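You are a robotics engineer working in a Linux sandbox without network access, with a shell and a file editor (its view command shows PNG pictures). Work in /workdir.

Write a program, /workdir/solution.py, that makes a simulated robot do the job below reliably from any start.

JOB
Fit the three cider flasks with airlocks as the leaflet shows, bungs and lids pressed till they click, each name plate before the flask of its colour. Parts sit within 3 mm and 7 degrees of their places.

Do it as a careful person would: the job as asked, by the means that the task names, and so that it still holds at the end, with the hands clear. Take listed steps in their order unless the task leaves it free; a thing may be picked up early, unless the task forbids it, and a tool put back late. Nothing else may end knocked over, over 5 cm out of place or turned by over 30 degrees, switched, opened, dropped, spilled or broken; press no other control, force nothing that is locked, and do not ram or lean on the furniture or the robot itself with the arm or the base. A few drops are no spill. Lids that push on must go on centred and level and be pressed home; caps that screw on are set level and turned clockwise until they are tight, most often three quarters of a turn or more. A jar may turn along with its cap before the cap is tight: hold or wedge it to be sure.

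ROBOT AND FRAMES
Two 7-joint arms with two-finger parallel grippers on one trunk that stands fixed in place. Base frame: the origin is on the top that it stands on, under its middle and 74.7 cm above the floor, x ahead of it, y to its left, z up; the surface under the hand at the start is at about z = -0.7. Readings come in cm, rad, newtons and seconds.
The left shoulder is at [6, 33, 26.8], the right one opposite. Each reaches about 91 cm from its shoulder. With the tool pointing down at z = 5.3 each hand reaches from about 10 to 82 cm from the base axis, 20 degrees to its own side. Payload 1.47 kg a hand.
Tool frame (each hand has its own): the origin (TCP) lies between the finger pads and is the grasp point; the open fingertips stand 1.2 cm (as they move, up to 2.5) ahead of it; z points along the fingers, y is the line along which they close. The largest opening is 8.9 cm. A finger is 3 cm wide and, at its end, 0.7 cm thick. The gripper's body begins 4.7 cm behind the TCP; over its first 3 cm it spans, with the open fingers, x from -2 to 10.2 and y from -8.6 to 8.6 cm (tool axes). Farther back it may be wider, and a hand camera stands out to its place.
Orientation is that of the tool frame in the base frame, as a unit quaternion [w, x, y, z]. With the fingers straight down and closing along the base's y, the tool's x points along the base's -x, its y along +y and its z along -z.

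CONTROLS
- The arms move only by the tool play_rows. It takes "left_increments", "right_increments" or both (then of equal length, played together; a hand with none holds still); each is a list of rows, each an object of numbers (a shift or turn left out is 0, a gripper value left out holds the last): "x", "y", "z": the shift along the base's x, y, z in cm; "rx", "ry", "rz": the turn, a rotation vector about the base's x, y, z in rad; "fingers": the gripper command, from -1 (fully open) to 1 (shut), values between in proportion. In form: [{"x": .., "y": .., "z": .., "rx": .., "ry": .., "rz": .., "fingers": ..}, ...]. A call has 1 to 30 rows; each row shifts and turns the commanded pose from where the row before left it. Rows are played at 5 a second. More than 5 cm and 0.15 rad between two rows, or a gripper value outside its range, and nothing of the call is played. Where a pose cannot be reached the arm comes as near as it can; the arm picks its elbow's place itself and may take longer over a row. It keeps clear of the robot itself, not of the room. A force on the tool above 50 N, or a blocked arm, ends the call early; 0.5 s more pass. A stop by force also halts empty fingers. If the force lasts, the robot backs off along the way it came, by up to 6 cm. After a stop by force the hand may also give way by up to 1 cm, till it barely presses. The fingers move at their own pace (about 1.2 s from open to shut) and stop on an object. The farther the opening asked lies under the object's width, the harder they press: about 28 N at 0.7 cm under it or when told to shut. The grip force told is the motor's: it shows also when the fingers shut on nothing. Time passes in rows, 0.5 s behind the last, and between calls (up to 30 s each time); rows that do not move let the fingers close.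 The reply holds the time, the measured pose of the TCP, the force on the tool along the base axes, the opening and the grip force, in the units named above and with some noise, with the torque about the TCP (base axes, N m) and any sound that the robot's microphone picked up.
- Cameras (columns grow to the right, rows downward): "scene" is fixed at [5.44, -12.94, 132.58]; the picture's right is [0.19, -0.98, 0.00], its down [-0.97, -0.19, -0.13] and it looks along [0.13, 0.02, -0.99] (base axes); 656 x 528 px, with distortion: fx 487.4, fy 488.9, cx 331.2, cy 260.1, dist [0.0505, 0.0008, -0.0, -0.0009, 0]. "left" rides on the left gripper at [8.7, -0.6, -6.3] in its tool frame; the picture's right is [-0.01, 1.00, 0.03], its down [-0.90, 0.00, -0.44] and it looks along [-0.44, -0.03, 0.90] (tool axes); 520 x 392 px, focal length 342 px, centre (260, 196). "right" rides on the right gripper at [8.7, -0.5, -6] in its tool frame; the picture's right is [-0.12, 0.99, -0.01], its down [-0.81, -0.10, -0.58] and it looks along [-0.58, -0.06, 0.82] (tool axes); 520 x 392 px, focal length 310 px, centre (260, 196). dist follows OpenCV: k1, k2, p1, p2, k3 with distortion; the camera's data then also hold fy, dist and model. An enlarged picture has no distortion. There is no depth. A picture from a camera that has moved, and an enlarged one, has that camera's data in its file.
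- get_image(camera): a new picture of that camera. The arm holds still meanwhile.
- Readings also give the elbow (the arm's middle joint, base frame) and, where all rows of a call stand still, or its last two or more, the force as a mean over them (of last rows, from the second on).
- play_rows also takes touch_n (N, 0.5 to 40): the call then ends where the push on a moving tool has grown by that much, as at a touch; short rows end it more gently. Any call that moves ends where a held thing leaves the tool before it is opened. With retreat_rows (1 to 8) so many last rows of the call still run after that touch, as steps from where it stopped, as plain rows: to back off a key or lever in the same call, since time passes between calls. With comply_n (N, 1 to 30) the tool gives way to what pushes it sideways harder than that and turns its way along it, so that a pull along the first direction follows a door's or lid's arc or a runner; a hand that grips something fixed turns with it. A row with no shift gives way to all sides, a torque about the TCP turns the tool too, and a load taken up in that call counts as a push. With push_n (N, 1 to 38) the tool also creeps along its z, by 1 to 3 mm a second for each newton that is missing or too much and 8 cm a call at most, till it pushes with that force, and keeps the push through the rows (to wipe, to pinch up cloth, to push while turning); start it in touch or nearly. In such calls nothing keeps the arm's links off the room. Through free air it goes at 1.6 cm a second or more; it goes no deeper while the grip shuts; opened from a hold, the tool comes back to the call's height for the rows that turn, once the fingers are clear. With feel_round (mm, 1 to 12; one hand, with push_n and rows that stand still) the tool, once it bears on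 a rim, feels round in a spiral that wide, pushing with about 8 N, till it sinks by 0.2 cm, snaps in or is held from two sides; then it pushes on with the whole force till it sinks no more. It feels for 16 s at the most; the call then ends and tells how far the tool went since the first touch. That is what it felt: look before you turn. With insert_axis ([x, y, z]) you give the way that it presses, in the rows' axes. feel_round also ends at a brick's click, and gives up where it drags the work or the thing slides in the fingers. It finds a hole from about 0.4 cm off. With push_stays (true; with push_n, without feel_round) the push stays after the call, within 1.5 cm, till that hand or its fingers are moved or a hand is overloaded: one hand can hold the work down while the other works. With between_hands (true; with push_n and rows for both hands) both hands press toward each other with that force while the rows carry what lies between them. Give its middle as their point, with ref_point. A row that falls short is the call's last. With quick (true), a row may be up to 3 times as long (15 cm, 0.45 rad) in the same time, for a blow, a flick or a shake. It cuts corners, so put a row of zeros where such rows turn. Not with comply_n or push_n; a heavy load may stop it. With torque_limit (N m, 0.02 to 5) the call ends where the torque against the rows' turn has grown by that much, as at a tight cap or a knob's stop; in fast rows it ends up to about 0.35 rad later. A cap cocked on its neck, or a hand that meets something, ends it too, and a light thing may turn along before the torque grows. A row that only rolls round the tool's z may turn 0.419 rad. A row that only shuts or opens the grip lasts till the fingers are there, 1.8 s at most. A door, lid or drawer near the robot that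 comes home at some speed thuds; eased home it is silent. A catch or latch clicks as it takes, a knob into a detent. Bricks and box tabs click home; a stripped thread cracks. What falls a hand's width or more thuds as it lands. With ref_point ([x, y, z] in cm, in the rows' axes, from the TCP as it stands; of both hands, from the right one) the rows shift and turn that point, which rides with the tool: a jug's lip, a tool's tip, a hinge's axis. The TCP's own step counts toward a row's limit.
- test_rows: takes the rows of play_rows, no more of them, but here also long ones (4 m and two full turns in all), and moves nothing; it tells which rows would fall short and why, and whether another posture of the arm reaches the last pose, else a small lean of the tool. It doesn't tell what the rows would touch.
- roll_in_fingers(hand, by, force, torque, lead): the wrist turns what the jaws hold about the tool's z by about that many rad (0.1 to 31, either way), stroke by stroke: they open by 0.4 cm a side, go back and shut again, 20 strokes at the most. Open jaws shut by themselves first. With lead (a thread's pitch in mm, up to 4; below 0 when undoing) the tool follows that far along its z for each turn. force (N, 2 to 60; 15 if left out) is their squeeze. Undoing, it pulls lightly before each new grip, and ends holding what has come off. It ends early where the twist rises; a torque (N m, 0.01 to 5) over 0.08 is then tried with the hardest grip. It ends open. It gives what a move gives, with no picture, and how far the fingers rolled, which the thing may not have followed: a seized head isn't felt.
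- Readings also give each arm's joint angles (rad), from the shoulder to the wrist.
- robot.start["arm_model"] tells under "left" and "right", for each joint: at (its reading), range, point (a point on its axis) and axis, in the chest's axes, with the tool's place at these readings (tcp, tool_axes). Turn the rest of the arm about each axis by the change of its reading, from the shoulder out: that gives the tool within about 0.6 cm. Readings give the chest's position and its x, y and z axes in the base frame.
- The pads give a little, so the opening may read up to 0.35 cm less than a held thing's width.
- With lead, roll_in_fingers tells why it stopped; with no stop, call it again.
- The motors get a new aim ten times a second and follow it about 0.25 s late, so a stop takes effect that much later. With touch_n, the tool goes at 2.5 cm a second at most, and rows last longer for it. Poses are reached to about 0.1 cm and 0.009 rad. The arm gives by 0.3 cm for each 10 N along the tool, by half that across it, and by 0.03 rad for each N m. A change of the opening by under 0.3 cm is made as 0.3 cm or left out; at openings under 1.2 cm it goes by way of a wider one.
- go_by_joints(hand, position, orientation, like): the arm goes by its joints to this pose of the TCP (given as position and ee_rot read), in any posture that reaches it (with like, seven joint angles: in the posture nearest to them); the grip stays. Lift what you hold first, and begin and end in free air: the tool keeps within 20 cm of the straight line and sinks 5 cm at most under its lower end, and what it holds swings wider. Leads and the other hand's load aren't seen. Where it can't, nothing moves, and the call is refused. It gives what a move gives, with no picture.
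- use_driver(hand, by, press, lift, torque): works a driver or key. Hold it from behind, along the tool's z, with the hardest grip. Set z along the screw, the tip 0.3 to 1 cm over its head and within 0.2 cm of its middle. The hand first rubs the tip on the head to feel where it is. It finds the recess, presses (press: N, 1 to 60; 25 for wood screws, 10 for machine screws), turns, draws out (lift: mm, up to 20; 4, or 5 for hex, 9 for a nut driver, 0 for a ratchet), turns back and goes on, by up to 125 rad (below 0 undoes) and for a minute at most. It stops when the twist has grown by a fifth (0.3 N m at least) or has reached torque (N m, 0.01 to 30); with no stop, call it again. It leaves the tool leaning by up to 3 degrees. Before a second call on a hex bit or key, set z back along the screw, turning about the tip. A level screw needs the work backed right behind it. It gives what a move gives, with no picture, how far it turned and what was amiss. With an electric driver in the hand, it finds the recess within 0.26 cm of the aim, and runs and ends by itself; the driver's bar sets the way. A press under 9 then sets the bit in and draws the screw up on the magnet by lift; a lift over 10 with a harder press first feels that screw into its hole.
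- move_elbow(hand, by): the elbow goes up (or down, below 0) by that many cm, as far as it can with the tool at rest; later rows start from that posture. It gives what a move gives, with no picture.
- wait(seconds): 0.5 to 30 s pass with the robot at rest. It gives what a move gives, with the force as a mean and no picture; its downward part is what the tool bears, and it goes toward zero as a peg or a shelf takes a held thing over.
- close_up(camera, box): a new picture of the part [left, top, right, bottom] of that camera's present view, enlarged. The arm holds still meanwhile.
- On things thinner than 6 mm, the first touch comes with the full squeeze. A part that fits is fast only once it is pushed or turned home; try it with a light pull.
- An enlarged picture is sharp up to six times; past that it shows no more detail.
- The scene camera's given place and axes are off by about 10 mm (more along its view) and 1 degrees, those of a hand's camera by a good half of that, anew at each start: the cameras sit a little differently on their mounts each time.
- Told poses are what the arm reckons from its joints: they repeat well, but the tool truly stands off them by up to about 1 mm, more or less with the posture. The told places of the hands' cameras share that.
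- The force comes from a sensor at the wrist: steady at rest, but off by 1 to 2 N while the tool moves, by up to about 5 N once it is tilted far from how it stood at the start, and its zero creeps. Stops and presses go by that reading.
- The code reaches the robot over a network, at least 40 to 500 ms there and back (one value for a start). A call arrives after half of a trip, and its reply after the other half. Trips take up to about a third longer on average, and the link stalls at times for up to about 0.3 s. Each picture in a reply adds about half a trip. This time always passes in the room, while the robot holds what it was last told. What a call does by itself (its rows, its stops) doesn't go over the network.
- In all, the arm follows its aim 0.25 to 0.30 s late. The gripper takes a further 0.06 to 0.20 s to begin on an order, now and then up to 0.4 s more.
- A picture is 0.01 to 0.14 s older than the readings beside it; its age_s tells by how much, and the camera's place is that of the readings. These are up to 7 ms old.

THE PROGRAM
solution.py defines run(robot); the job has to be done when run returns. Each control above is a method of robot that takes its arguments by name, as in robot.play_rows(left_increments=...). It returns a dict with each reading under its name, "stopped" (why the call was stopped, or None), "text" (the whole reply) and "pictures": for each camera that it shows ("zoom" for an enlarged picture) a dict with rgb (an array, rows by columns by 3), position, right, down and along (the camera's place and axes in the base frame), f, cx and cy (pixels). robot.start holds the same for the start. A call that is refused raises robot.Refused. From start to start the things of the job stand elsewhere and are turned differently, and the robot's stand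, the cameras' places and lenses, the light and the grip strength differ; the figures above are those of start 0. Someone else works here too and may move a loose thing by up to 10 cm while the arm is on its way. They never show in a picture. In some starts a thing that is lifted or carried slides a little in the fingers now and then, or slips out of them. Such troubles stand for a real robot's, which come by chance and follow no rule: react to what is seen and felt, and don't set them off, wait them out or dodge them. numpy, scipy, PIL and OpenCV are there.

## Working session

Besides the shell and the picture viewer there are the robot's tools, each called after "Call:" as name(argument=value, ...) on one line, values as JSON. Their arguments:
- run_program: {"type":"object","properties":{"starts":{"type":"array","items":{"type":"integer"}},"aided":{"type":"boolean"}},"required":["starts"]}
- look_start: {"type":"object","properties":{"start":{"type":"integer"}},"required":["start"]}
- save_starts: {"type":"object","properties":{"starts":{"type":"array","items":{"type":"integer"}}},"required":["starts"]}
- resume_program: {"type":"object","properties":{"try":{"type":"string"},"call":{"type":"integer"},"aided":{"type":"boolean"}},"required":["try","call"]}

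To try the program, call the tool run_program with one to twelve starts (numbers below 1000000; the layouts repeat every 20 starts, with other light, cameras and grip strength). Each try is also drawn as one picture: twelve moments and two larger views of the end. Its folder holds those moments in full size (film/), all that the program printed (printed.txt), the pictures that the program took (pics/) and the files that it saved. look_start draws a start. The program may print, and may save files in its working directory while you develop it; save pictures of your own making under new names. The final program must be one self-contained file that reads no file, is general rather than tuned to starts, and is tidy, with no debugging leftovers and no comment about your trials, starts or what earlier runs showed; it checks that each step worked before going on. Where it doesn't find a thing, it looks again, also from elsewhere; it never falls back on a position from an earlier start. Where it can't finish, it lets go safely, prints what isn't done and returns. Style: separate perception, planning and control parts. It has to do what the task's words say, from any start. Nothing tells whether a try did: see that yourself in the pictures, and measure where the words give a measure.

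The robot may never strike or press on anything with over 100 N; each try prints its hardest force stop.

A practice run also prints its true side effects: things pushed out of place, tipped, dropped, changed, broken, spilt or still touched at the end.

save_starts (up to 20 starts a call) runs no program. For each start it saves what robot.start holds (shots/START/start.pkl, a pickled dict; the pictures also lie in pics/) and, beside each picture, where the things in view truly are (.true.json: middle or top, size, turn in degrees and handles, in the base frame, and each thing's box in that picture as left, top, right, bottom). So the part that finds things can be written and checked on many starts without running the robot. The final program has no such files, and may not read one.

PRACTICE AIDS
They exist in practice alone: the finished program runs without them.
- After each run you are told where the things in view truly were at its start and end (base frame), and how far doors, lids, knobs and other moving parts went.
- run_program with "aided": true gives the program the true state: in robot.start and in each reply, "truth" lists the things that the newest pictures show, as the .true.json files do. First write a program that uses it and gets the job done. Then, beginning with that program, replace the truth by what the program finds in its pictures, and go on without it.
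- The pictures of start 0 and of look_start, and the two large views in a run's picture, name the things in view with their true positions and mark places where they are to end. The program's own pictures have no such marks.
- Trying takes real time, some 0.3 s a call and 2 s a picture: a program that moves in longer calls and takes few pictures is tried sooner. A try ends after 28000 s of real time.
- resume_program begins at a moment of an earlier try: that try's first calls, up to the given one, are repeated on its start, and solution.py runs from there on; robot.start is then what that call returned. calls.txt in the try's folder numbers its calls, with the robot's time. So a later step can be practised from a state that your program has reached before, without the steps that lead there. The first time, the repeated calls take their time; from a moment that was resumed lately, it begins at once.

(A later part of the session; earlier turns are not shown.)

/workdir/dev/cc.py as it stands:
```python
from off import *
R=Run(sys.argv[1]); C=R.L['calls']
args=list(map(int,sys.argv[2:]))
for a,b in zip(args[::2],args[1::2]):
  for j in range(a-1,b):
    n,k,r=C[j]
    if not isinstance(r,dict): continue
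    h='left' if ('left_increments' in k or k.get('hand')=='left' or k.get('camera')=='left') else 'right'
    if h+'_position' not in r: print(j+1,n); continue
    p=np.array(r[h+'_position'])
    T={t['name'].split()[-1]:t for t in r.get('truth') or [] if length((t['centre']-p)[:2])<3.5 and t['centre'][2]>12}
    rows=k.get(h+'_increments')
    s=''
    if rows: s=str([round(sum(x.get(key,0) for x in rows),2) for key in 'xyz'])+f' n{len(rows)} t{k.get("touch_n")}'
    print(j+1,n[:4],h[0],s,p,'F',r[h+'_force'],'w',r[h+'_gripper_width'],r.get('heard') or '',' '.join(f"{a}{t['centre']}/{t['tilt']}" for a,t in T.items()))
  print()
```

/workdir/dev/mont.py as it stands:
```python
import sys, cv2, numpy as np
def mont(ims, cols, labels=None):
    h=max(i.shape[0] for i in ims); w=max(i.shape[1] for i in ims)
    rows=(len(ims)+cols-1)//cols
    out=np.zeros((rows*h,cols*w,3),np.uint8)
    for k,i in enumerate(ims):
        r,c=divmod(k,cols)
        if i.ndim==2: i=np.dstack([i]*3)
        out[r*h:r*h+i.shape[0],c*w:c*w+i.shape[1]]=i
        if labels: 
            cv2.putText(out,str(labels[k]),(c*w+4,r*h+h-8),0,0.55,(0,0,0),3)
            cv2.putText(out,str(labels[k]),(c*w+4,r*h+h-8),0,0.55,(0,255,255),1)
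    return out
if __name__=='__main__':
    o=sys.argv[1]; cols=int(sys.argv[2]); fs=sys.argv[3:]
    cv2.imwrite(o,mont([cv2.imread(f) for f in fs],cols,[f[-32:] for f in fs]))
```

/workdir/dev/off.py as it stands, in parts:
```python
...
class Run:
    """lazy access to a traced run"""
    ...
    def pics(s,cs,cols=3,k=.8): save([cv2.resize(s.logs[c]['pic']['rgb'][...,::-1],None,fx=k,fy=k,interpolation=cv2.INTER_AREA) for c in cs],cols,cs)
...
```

```bash
cd /workdir/dev; python cc.py 043_start126 407 424;  python cc.py 043_start123 375 384; cat > t1.py <<'E'
from off import *
R=Run('043_start126'); R.pics([378,408,410,443],2,1.2)
E
python t1.py
```

```text
407 play r [-0.06, 0.08, -7.41] n3 tNone [ 36.47 -12.58  28.04] F [0.1, 0.3, -0.5] w 3.69  bell[36.5, -12.6, 21.2]/0 bung[36.5, -12.6, 16.3]/0 lid[36.5, -12.5, 25.1]/1
408 get_image
409 play r [0.05, -0.2, 0.62] n1 tNone [ 36.62 -12.77  28.72] F [0.4, 0.1, -0.2] w 3.69  bell[36.5, -12.6, 21.2]/0 cup[36.5, -12.6, 19.0]/0 bung[36.5, -12.6, 16.3]/0 lid[36.6, -12.7, 25.8]/1
410 get_image
411 play r [-0.09, -0.0, -0.05] n1 tNone [ 36.43 -12.78  28.58] F [0.0, 0.7, -0.5] w 3.69  bell[36.5, -12.6, 21.2]/0 cup[36.5, -12.6, 19.0]/0 bung[36.5, -12.6, 16.3]/0 lid[36.4, -12.7, 25.6]/1
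412 play r [0.1, 0.01, -2.01] n6 t4.0 [ 36.62 -12.76  26.64] F [-0.1, 0.4, -0.5] w 3.69  bell[36.5, -12.6, 21.2]/0 cup[36.5, -12.6, 19.0]/0 bung[36.5, -12.6, 16.3]/0 lid[36.6, -12.6, 23.7]/1
413 play r [-0.05, -0.01, 0.0] n1 tNone [ 36.53 -12.83  26.63] F [0.3, 0.4, -0.4] w 3.69  bell[36.5, -12.6, 21.2]/0 cup[36.5, -12.6, 19.0]/0 bung[36.5, -12.6, 16.3]/0 lid[36.6, -12.7, 23.7]/1
414 play r [-0.0, 0.03, 0.01] n1 tNone [ 36.53 -12.83  26.63] F [0.4, 0.5, -0.4] w 3.69  bell[36.5, -12.6, 21.2]/0 cup[36.5, -12.6, 19.0]/0 bung[36.5, -12.6, 16.3]/0 lid[36.6, -12.7, 23.7]/1
415 play r [-0.0, 0.03, -0.07] n1 tNone [ 36.47 -12.75  26.49] F [0.3, 0.5, -0.3] w 3.69  bell[36.5, -12.6, 21.2]/0 cup[36.5, -12.6, 19.0]/0 bung[36.5, -12.6, 16.3]/0 lid[36.5, -12.6, 23.6]/1
416 play r [0.03, -0.01, -0.0] n1 tNone [ 36.48 -12.77  26.5 ] F [0.2, 0.4, -0.4] w 3.69  bell[36.5, -12.6, 21.2]/0 cup[36.5, -12.6, 19.0]/0 bung[36.5, -12.6, 16.3]/0 lid[36.5, -12.7, 23.6]/1
417 play r [0.02, -0.0, 0.07] n1 tNone [ 36.63 -12.73  26.62] F [0.4, 0.5, -0.5] w 3.69  bell[36.5, -12.6, 21.2]/0 cup[36.5, -12.6, 19.0]/0 bung[36.5, -12.6, 16.3]/0 lid[36.6, -12.6, 23.7]/1
418 play r [-0.05, -0.02, 0.01] n1 tNone [ 36.49 -12.77  26.6 ] F [0.5, 0.3, -0.3] w 3.69  bell[36.5, -12.6, 21.2]/0 cup[36.5, -12.6, 19.0]/0 bung[36.5, -12.6, 16.3]/0 lid[36.5, -12.6, 23.7]/1
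419 play r [0, 0, 0] n2 tNone [ 36.5  -12.77  26.6 ] F [0.5, 0.3, -0.4] w 4.71  bell[36.7, -12.3, 21.2]/1 cup[36.5, -12.5, 19.0]/0 bung[36.5, -12.6, 16.3]/0 lid[36.5, -12.6, 22.8]/0
420 play r [0.0, 0.0, 0.84] n1 tNone [ 36.47 -12.78  27.45] F [0.3, 0.0, -0.4] w 4.71  bell[36.7, -12.3, 21.2]/1 cup[36.5, -12.5, 19.0]/0 bung[36.5, -12.6, 16.3]/0 lid[36.5, -12.6, 22.8]/0
421 play r [0, 0, 0] n2 tNone [ 36.47 -12.78  27.42] F [0.3, 0.1, -0.5] w 1.52  bell[36.7, -12.3, 21.2]/1 cup[36.5, -12.5, 19.0]/0 bung[36.5, -12.6, 16.3]/0 lid[36.5, -12.6, 22.8]/0
422 play r [0.05, 0.12, 0.02] n1 tNone [ 36.55 -12.62  27.46] F [0.5, 0.8, -0.9] w 1.52  bell[36.7, -12.3, 21.2]/1 cup[36.5, -12.5, 19.0]/0 bung[36.5, -12.6, 16.3]/0 lid[36.5, -12.6, 22.8]/0
423 play r [0.0, 0.0, -5.62] n23 t40 [ 36.61 -12.59  26.26] F [-0.7, 0.1, 1.5] w 1.56 snap bell[36.7, -12.3, 21.2]/1 cup[36.5, -12.5, 19.0]/1 bung[36.5, -12.6, 16.3]/0 lid[36.6, -12.5, 22.7]/1
424 play r [-0.06, -0.03, 1.2] n1 tNone [ 36.54 -12.66  27.44] F [0.3, 0.2, -0.3] w 1.52  bell[36.7, -12.3, 21.2]/0 cup[36.5, -12.5, 19.0]/0 bung[36.5, -12.6, 16.3]/0 lid[36.5, -12.5, 22.6]/0

375 play l [0.38, -1.73, -7.0] n3 tNone [ 28.75 -32.98  29.29] F [-0.1, -0.3, -0.3] w 4.03  cup[28.7, -33.1, 19.6]/0 bell[28.8, -33.1, 21.9]/0 bung[28.8, -33.2, 16.9]/0 lid[28.7, -33.2, 26.4]/1
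376 get_image
377 play l [0.01, -0.01, -0.07] n1 tNone [ 28.8  -33.    29.06] F [-0.3, -0.1, -0.3] w 4.03  cup[28.7, -33.1, 19.6]/0 bell[28.8, -33.1, 21.9]/0 bung[28.8, -33.2, 16.9]/0 lid[28.8, -33.1, 26.2]/1
378 play l [-0.04, 0.01, -1.94] n5 t4.0 [ 28.75 -32.98  27.12] F [-0.1, -0.2, -0.2] w 4.03  cup[28.7, -33.1, 19.6]/0 bell[28.8, -33.1, 21.9]/0 bung[28.8, -33.2, 16.9]/0 lid[28.7, -33.2, 24.3]/0
379 play l [0, 0, 0] n2 tNone [ 28.74 -32.99  27.13] F [0.0, -0.2, -0.1] w 4.83  cup[28.7, -33.1, 19.6]/0 bell[28.8, -33.3, 21.9]/0 bung[28.8, -33.2, 16.9]/0 lid[28.7, -33.2, 23.5]/0
380 play l [0.0, 0.0, 1.43] n1 tNone [ 28.75 -33.    28.54] F [-0.2, -0.3, -0.3] w 4.83  cup[28.7, -33.1, 19.6]/0 bell[28.8, -33.3, 21.9]/0 bung[28.8, -33.2, 16.9]/0 lid[28.7, -33.2, 23.5]/0
381 play l [0, 0, 0] n2 tNone [ 28.75 -33.    28.55] F [-0.1, -0.3, -0.2] w 1.5  cup[28.7, -33.1, 19.6]/0 bell[28.8, -33.3, 21.9]/0 bung[28.8, -33.2, 16.9]/0 lid[28.7, -33.2, 23.5]/0
382 play l [0.14, -0.99, 0.01] n1 tNone [ 28.88 -33.98  28.58] F [0.2, -0.1, -0.2] w 1.5  cup[28.7, -33.1, 19.6]/0 bell[28.8, -33.3, 21.9]/0 bung[28.8, -33.2, 16.9]/0 lid[28.7, -33.2, 23.5]/0
383 play l [0.0, 0.0, -5.62] n23 t40 [ 28.94 -34.14  27.39] F [-0.1, -0.2, 1.2] w 1.19 snap cup[28.8, -33.2, 19.6]/0 bell[28.8, -33.4, 21.9]/0 bung[28.8, -33.2, 16.9]/0 lid[28.8, -33.2, 23.4]/0
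384 play l [-0.06, 0.16, 1.19] n1 tNone [ 28.78 -34.02  28.3 ] F [-0.1, -0.5, -0.9] w 1.5  cup[28.8, -33.2, 19.6]/0 bell[28.8, -33.4, 21.9]/0 bung[28.8, -33.2, 16.9]/0 lid[28.8, -33.2, 23.4]/0
```

View /workdir/tmp/a.jpg

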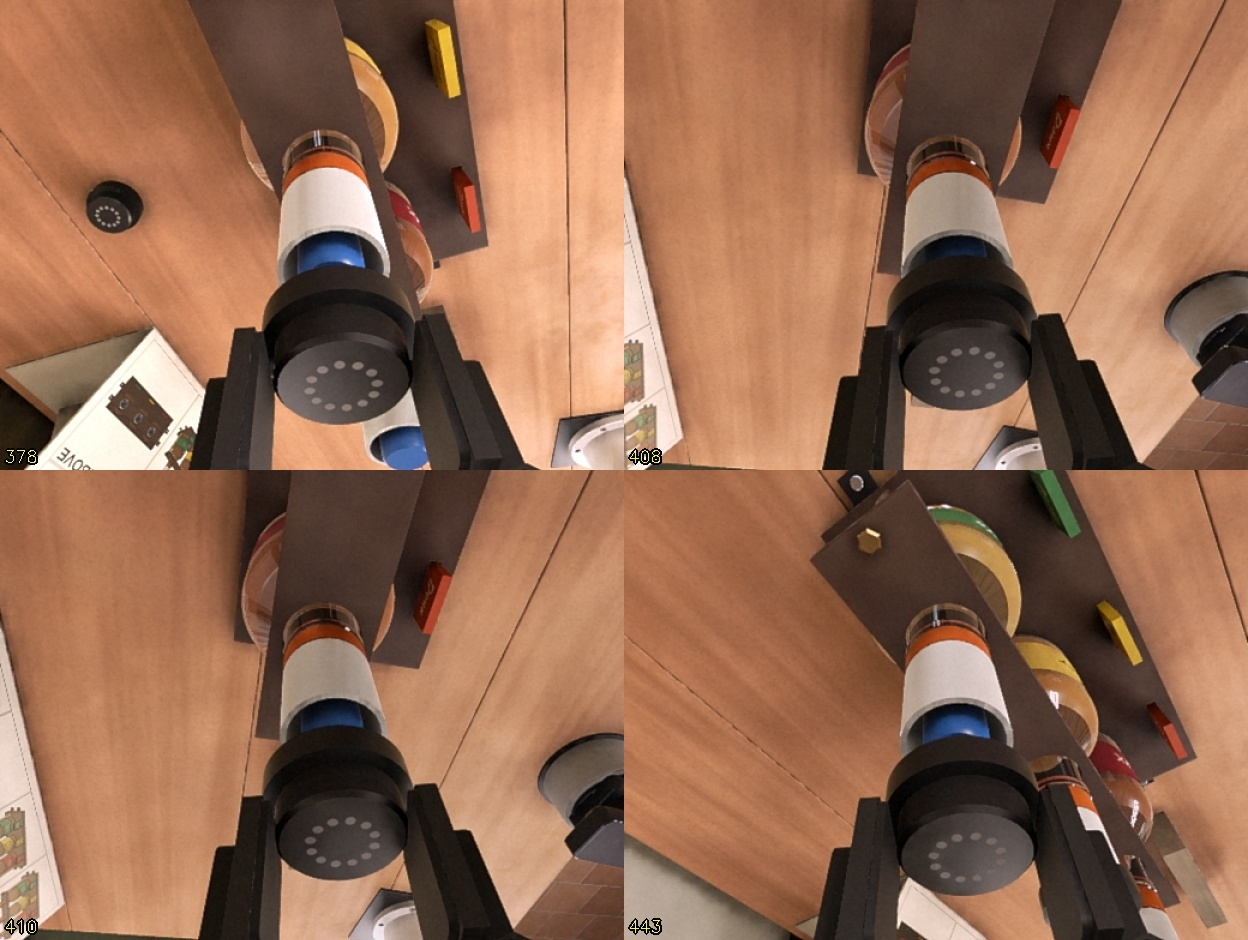

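```bash
cd /workdir/dev; cat x_drop.py prep.py build.py; cat ../runs/036*/printed.txt | cut -c1-200 | tail -30; cat ../runs/038*/printed.txt | cut -c1-200 | tail -30
```

```text
def run(robot):
    import sys,io,contextlib; sys.path.insert(0,'/workdir/dev')
    from rec import Rec, watchdog
    import trace_dev
    watchdog(900); robot=Rec(robot); G=dict(globals()); G['Driver']=type('D',(Driver,),{}); trace_dev.install(G,robot)
    np.set_printoptions(formatter={'float':lambda x:'%+.2f'%x})
    job=Job(robot); job.scout.survey(); d,w=job.driver,job.world; arm=d.arms[0]
    i=min(range(3),key=lambda i:length(w.seat(LID,i).middle-arm.tool[:3,3])); seat=w.seat(LID,i)
    T=lambda:{t['name'].split()[-1]:t for t in robot.last.get('truth') or [] if length((t['centre']-seat.middle)[:2])<3.5 and t['centre'][2]>12}
    def show(): return ' '.join(f"{k}{np.round(np.subtract(T()[k]['centre'],(35,10.2,0)),1).tolist()[:2+(k=='lid')]}/{T()[k]['tilt']}" for k in ('bell','lid','cup') if k in T()).replace(',','').replace('0.0','0')
    d.move(arm,shifted(.6*Z)@arm.tool); d.look(arm); d.play(arm,[{}])
    arm.load=replace(seat,pose=inverse(arm.tool)@shifted(T()['lid']['centre']-seat.middle)@seat.pose)
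    def aim():
        view=d.look(arm); held=find_held(replace(arm.load,pose=view.tool@arm.load.pose),view); arm.load=replace(held,pose=inverse(view.tool)@held.pose)
        return rack_offset(view,w,held)@seat.pose@inverse(arm.load.pose)
    def centre(goal):
        for n in range(14):
            e=carried(goal,arm.load.pose[:3,3])-carried(arm.tool,arm.load.pose[:3,3])
            if length(e[:2])<.02+.002*n and abs(e[2])<.1: break
            d.play(arm,[dict(zip('xyz',(.5*e+.04*(-1)**(n//2)*Z).tolist()))])
        return n,-e
    def sweep(goal):
        d.move(arm,shifted(1.05*Z)@goal,.5); a=np.arange(14)*np.pi/6; r=.92
        P=np.array([(0,0),(r/2,0),*np.c_[r*np.cos(a),r*np.sin(a)],(r/2,0),(0,0)]); d.play(arm,[dict(x=float(x),y=float(y)) for x,y in np.diff(P,axis=0)])
    try:
        goal=aim()
        for o in TRIALS:
            g=shifted((*o,H))@goal; d.move(arm,g,.4); n,e=centre(g); print(o,n,e,show(),end=' -> ')
            load,arm.load=arm.load,None; op=arm.opening; d.set_fingers(arm,op+.8); print(show(),end=' -> ')
            d.move(arm,shifted(.05*Z)@goal,.4); d.set_fingers(arm,3.0); arm.load=load; print(show(),arm.opening,flush=True)
            d.move(arm,shifted(1.05*Z)@goal,.4)
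            b=T().get('bell')
            if not b or length(np.subtract(b['centre'],T()['cup']['centre'])[:2])>.15: sweep(goal)
            d.move(arm,shifted(2.4*Z)@goal,.5); goal=aim()
        g=shifted((0,0,H))@goal; d.move(arm,g,.4); n,e=centre(g); print(n,e,show(),end=' -> '); arm.load=None; d.set_fingers(arm,5.2); print(show())
        d.move(arm,shifted((.15,.1,2.6))@goal); d.set_fingers(arm,1.5); print(show()); d.sink(arm,shifted(Z)@goal,4); print(show(),arm.tool[:3,3]); d.sink(arm,arm.tool,40); print(show(),arm.tool[:3,3]); d.move(arm,shifted(3*Z)@arm.tool); print(show())
    finally: robot.save()
H=.9
TRIALS=[(0,0),(.06,0),(-.06,0),(0,.06),(0,-.06),(0,0),(.12,0),(-.12,0),(0,.12),(0,-.12)]
"""python dev/prep.py RUN CALL [N]: prepares a resume with the logged world; it stops after N more parts are fitted"""
import sys,glob,pickle
L=pickle.load(open(glob.glob(f'/workdir/runs/{sys.argv[1]}*')[0]+'/log.pkl','rb')); c=int(sys.argv[2]); W=L['worlds'] or {}; k=max([k for k in W if k<=c],default=None)
pickle.dump(dict(start=L['start'],call=c,world=W.get(k),more=int((sys.argv+[99])[3])),open('/workdir/tmp/resume.pkl','wb')); print('world from call',k)
import glob,sys
src=''.join(open(f).read() for f in sorted(glob.glob('/workdir/src/*.py'))).rstrip()+'\n'
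open('/workdir/dev/lib.py','w').write(src)
if len(sys.argv)>1:
    extra=''.join('\n\n'+open(f).read() for f in sys.argv[1:] if f!='final')
    open('/workdir/solution.py','w').write(src+extra)
compile(src,'lib','exec'); print(src.count('\n'),'lines')
(0, 0) 10 [-0.01 -0.01 +0.09] bell[0 0.1]/0 lid[0 0 26.2]/0 cup[0 0]/0 -> bell[0 0.1]/0 lid[0 0 25.5]/0 cup[0 0]/0 -> bell[0 0.2]/0 lid[0 0 25.5]/0 cup[0 0]/0 4.55
(0, 0) 12 [-0.04 -0.01 -0.05] bell[0 0]/0 lid[0 0 26.0]/1 cup[0 0]/0 -> bell[0 0]/0 lid[0 0 25.5]/0 cup[0 0]/0 -> bell[0 0]/0 lid[0 0 25.5]/0 cup[0 0]/0 4.45
(0.06, 0) 2 [-0.02 -0.02 +0.10] bell[0 0]/0 lid[0.1 0 26.2]/0 cup[0 0]/0 -> bell[0.1 0]/0 lid[0 0 25.5]/0 cup[0 0]/0 -> bell[0.1 0]/0 lid[0 0 25.5]/0 cup[0 0]/0 4.39
(0, 0) 0 [+0.01 +0.00 -0.01] bell[0.1 0]/0 lid[0.1 0 26.1]/0 cup[0 0]/0 -> bell[0.1 0]/0 lid[0 0 25.5]/0 cup[0 0]/0 -> bell[0.1 0]/0 lid[0 0 25.5]/0 cup[0 0]/0 4.32
(-0.06, 0) 2 [-0.01 +0.00 +0.03] bell[0.1 0]/0 lid[0 0 26.1]/0 cup[0 0]/0 -> bell[0.1 0]/0 lid[0 0 25.5]/0 cup[0 0]/0 -> bell[0.1 0]/0 lid[0 0 25.5]/0 cup[0 0]/0 4.09
(0, 0) 1 [+0.01 +0.02 +0.04] bell[0.1 0]/0 lid[0 0 26.1]/0 cup[0 0]/0 -> bell[0.1 0]/0 lid[0 0 25.5]/0 cup[0 0]/0 -> bell[0.1 0]/0 lid[0 0 25.5]/0 cup[0 0]/0 4.03
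(0, 0.06) 13 [-0.01 -0.05 -0.02] bell[0.1 0]/0 lid[0 0.1 26.1]/0 cup[0 0]/0 -> bell[0.1 0]/0 lid[0 0 25.5]/0 cup[0 0]/0 -> bell[0.1 0.1]/0 lid[0.1 0 25.5]/0 cup[0.1 0]/0 4.09
  # stop 570 stopped in row 3 (left hand): the held thing left the tool; the commanded pose is now the measured one
  # calls 571 pics 10 sim 831 robot wall 144 own 1
Traceback (most recent call last):
  File "solution.py", line 2471, in run
    d.move(arm,shifted(1.05*Z)@goal,.4)
    ~~~~~~^^^^^^^^^^^^^^^^^^^^^^^^^^^^^
  File "solution.py", line 1946, in move
    return not self.play(arm, rows, **options)["stopped"]
               ~~~~~~~~~^^^^^^^^^^^^^^^^^^^^^^
  File "solution.py", line 1933, in play
    reply = self.call("play_rows", **{f"{arm.side}_increments": rows[first:first + 30]}, **options)
  File "solution.py", line 1923, in call
    raise Setback(f"the {lost.shape.name} has left the fingers")
<run_path>.Setback: the lid has left the fingers
(0, 0) 6 [+0.02 -0.01 +0.05] bell[0 0.1]/0 lid[0 0 26.4]/0 cup[0 0]/0 -> bell[0.1 0.1]/0 lid[0 0 25.5]/0 cup[0 0]/0 -> bell[0.1 0.1]/0 lid[0 0 25.5]/0 cup[0 0]/0 4.61
(0.06, 0) 0 [-0.00 -0.01 -0.05] bell[0.1 0.1]/0 lid[0.1 -0.1 26.3]/0 cup[0 0]/0 -> bell[0.2 0.1]/0 lid[0 0 25.5]/0 cup[0 0]/0 -> bell[0.2 0.1]/0 lid[0 0 25.5]/0 cup[0 0]/0 4.61
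(-0.06, 0) 4 [+0.02 -0.00 -0.09] bell[0 0]/0 lid[0 0 26.3]/0 cup[0 0]/0 -> bell[0 0]/0 lid[0 0 25.5]/0 cup[0 0]/0 -> bell[0 0]/0 lid[0 0 25.5]/0 cup[0 0]/0 4.52
(0, 0.06) 6 [-0.03 +0.00 -0.00] bell[0 0]/0 lid[0 0 26.4]/0 cup[0 0]/0 -> bell[0 0.1]/0 lid[0 0 25.5]/0 cup[0 0]/0 -> bell[0 0.1]/0 lid[0 0 25.5]/0 cup[0 0]/0 4.48
(0, -0.06) 12 [+0.01 +0.02 -0.07] bell[0 0.1]/0 lid[0 -0.1 26.3]/0 cup[0 0]/0 -> bell[0 0.1]/0 lid[0 0 25.5]/0 cup[0 0]/0 -> bell[0 0.1]/0 lid[0 0 25.5]/0 cup[0 0]/0 4.45
(0, 0) 5 [+0.00 -0.02 +0.03] bell[0 0.1]/0 lid[0 0 26.4]/0 cup[0 0]/0 -> bell[0 0.1]/0 lid[0 -0.1 25.5]/0 cup[0 0]/0 -> bell[0 0.1]/0 lid[0 0 25.5]/0 cup[0 0]/0 4.03
(0.12, 0) 13 [-0.04 +0.05 +0.03] bell[0 0.1]/0 lid[0.1 0 26.4]/0 cup[0 0]/0 -> bell[0 0.1]/0 lid[0 0 25.5]/0 cup[0 0]/0 -> bell[0 0.1]/0 lid[0 0 25.5]/0 cup[0 0]/0 4.09
(-0.12, 0) 0 [+0.01 -0.01 -0.00] bell[0 0.1]/0 lid[-0.1 0 26.4]/0 cup[0 0]/0 -> bell[-0.1 0.1]/0 lid[0 0 25.5]/0 cup[0 0]/0 -> bell[-0.1 0.1]/0 lid[0 0 25.5]/0 cup[0 0]/0 4.03
(0, 0.12) 9 [+0.03 -0.01 +0.00] bell[-0.1 0.1]/0 lid[0.1 0.1 26.4]/0 cup[0 0]/0 -> bell[0 0.2]/0 lid[0 0 25.5]/0 cup[0 0]/0 -> bell[-0.1 0.2]/0 lid[0 0 25.5]/0 cup[0 0]/0 4.03
(0, -0.12) 13 [-0.00 +0.11 -0.03] bell[0 0]/0 lid[0 -0.2 26.4]/0 cup[0 0]/0 -> bell[0 -0.1]/0 lid[0 0 25.5]/0 cup[0 0]/0 -> bell[0 -0.1]/0 lid[0 0 25.5]/0 cup[0 0]/0 4.09
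7 [+0.02 +0.02 +0.04] bell[-0.1 -0.1]/0 lid[0 0 26.4]/0 cup[0 0]/0 -> bell[-0.1 -0.1]/0 lid[0 0 25.5]/0 cup[0 0]/0
bell[-0.1 -0.1]/0 lid[0 0 25.5]/0 cup[0 0]/0
bell[-0.1 -0.1]/0 lid[0 -0.1 25.5]/0 cup[0 0]/0 [+35.52 +10.49 +29.30]
  # heard 637 snap
bell[-0.1 -0.1]/0 lid[0 0 25.4]/0 cup[0 0]/0 [+35.54 +10.45 +29.19]
bell[-0.1 -0.1]/0 lid[0 0 25.4]/0 cup[0 0]/0
  # calls 638 pics 14 sim 898 robot wall 226 own 1
```

```bash
cd /workdir; ls; wc -l src/*; grep -n "let_go" src/*
```

```text
data
dev
pics
runs
shots
solution.py
src
start0
tmp
    98 src/00_head.py
   297 src/10_models.py
   203 src/15_robot.py
   266 src/20_perception.py
   193 src/25_finding.py
   226 src/27_parts.py
   116 src/28_near.py
   488 src/30_planning.py
   581 src/40_control.py
  2468 total
src/10_models.py:251:    let_go: float = 0.0  # how far above its place the fingers leave it
src/10_models.py:285:            squeeze=0.7, press=0, tilts=(90, 180), let_go=0.7)
src/10_models.py:292:           squeeze=1.5, press=40, tilts=(107, 180), clicks=True, let_go=0.85)
src/30_planning.py:424:        transfer = self.transfer(shifted(seat.shape.let_go * Z) @ spun(seat))
src/30_planning.py:429:        poses = shifted(seat.shape.let_go * Z) @ spun(seat)
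src/40_control.py:374:        self.let_go()
src/40_control.py:380:    def let_go(self):
src/40_control.py:393:        self.let_go()
src/40_control.py:408:        if kind.let_go:
src/40_control.py:448:            self.let_go()
src/40_control.py:483:        if not (self.kind.let_go or has_clicked()):
src/40_control.py:485:        self.let_go()
```

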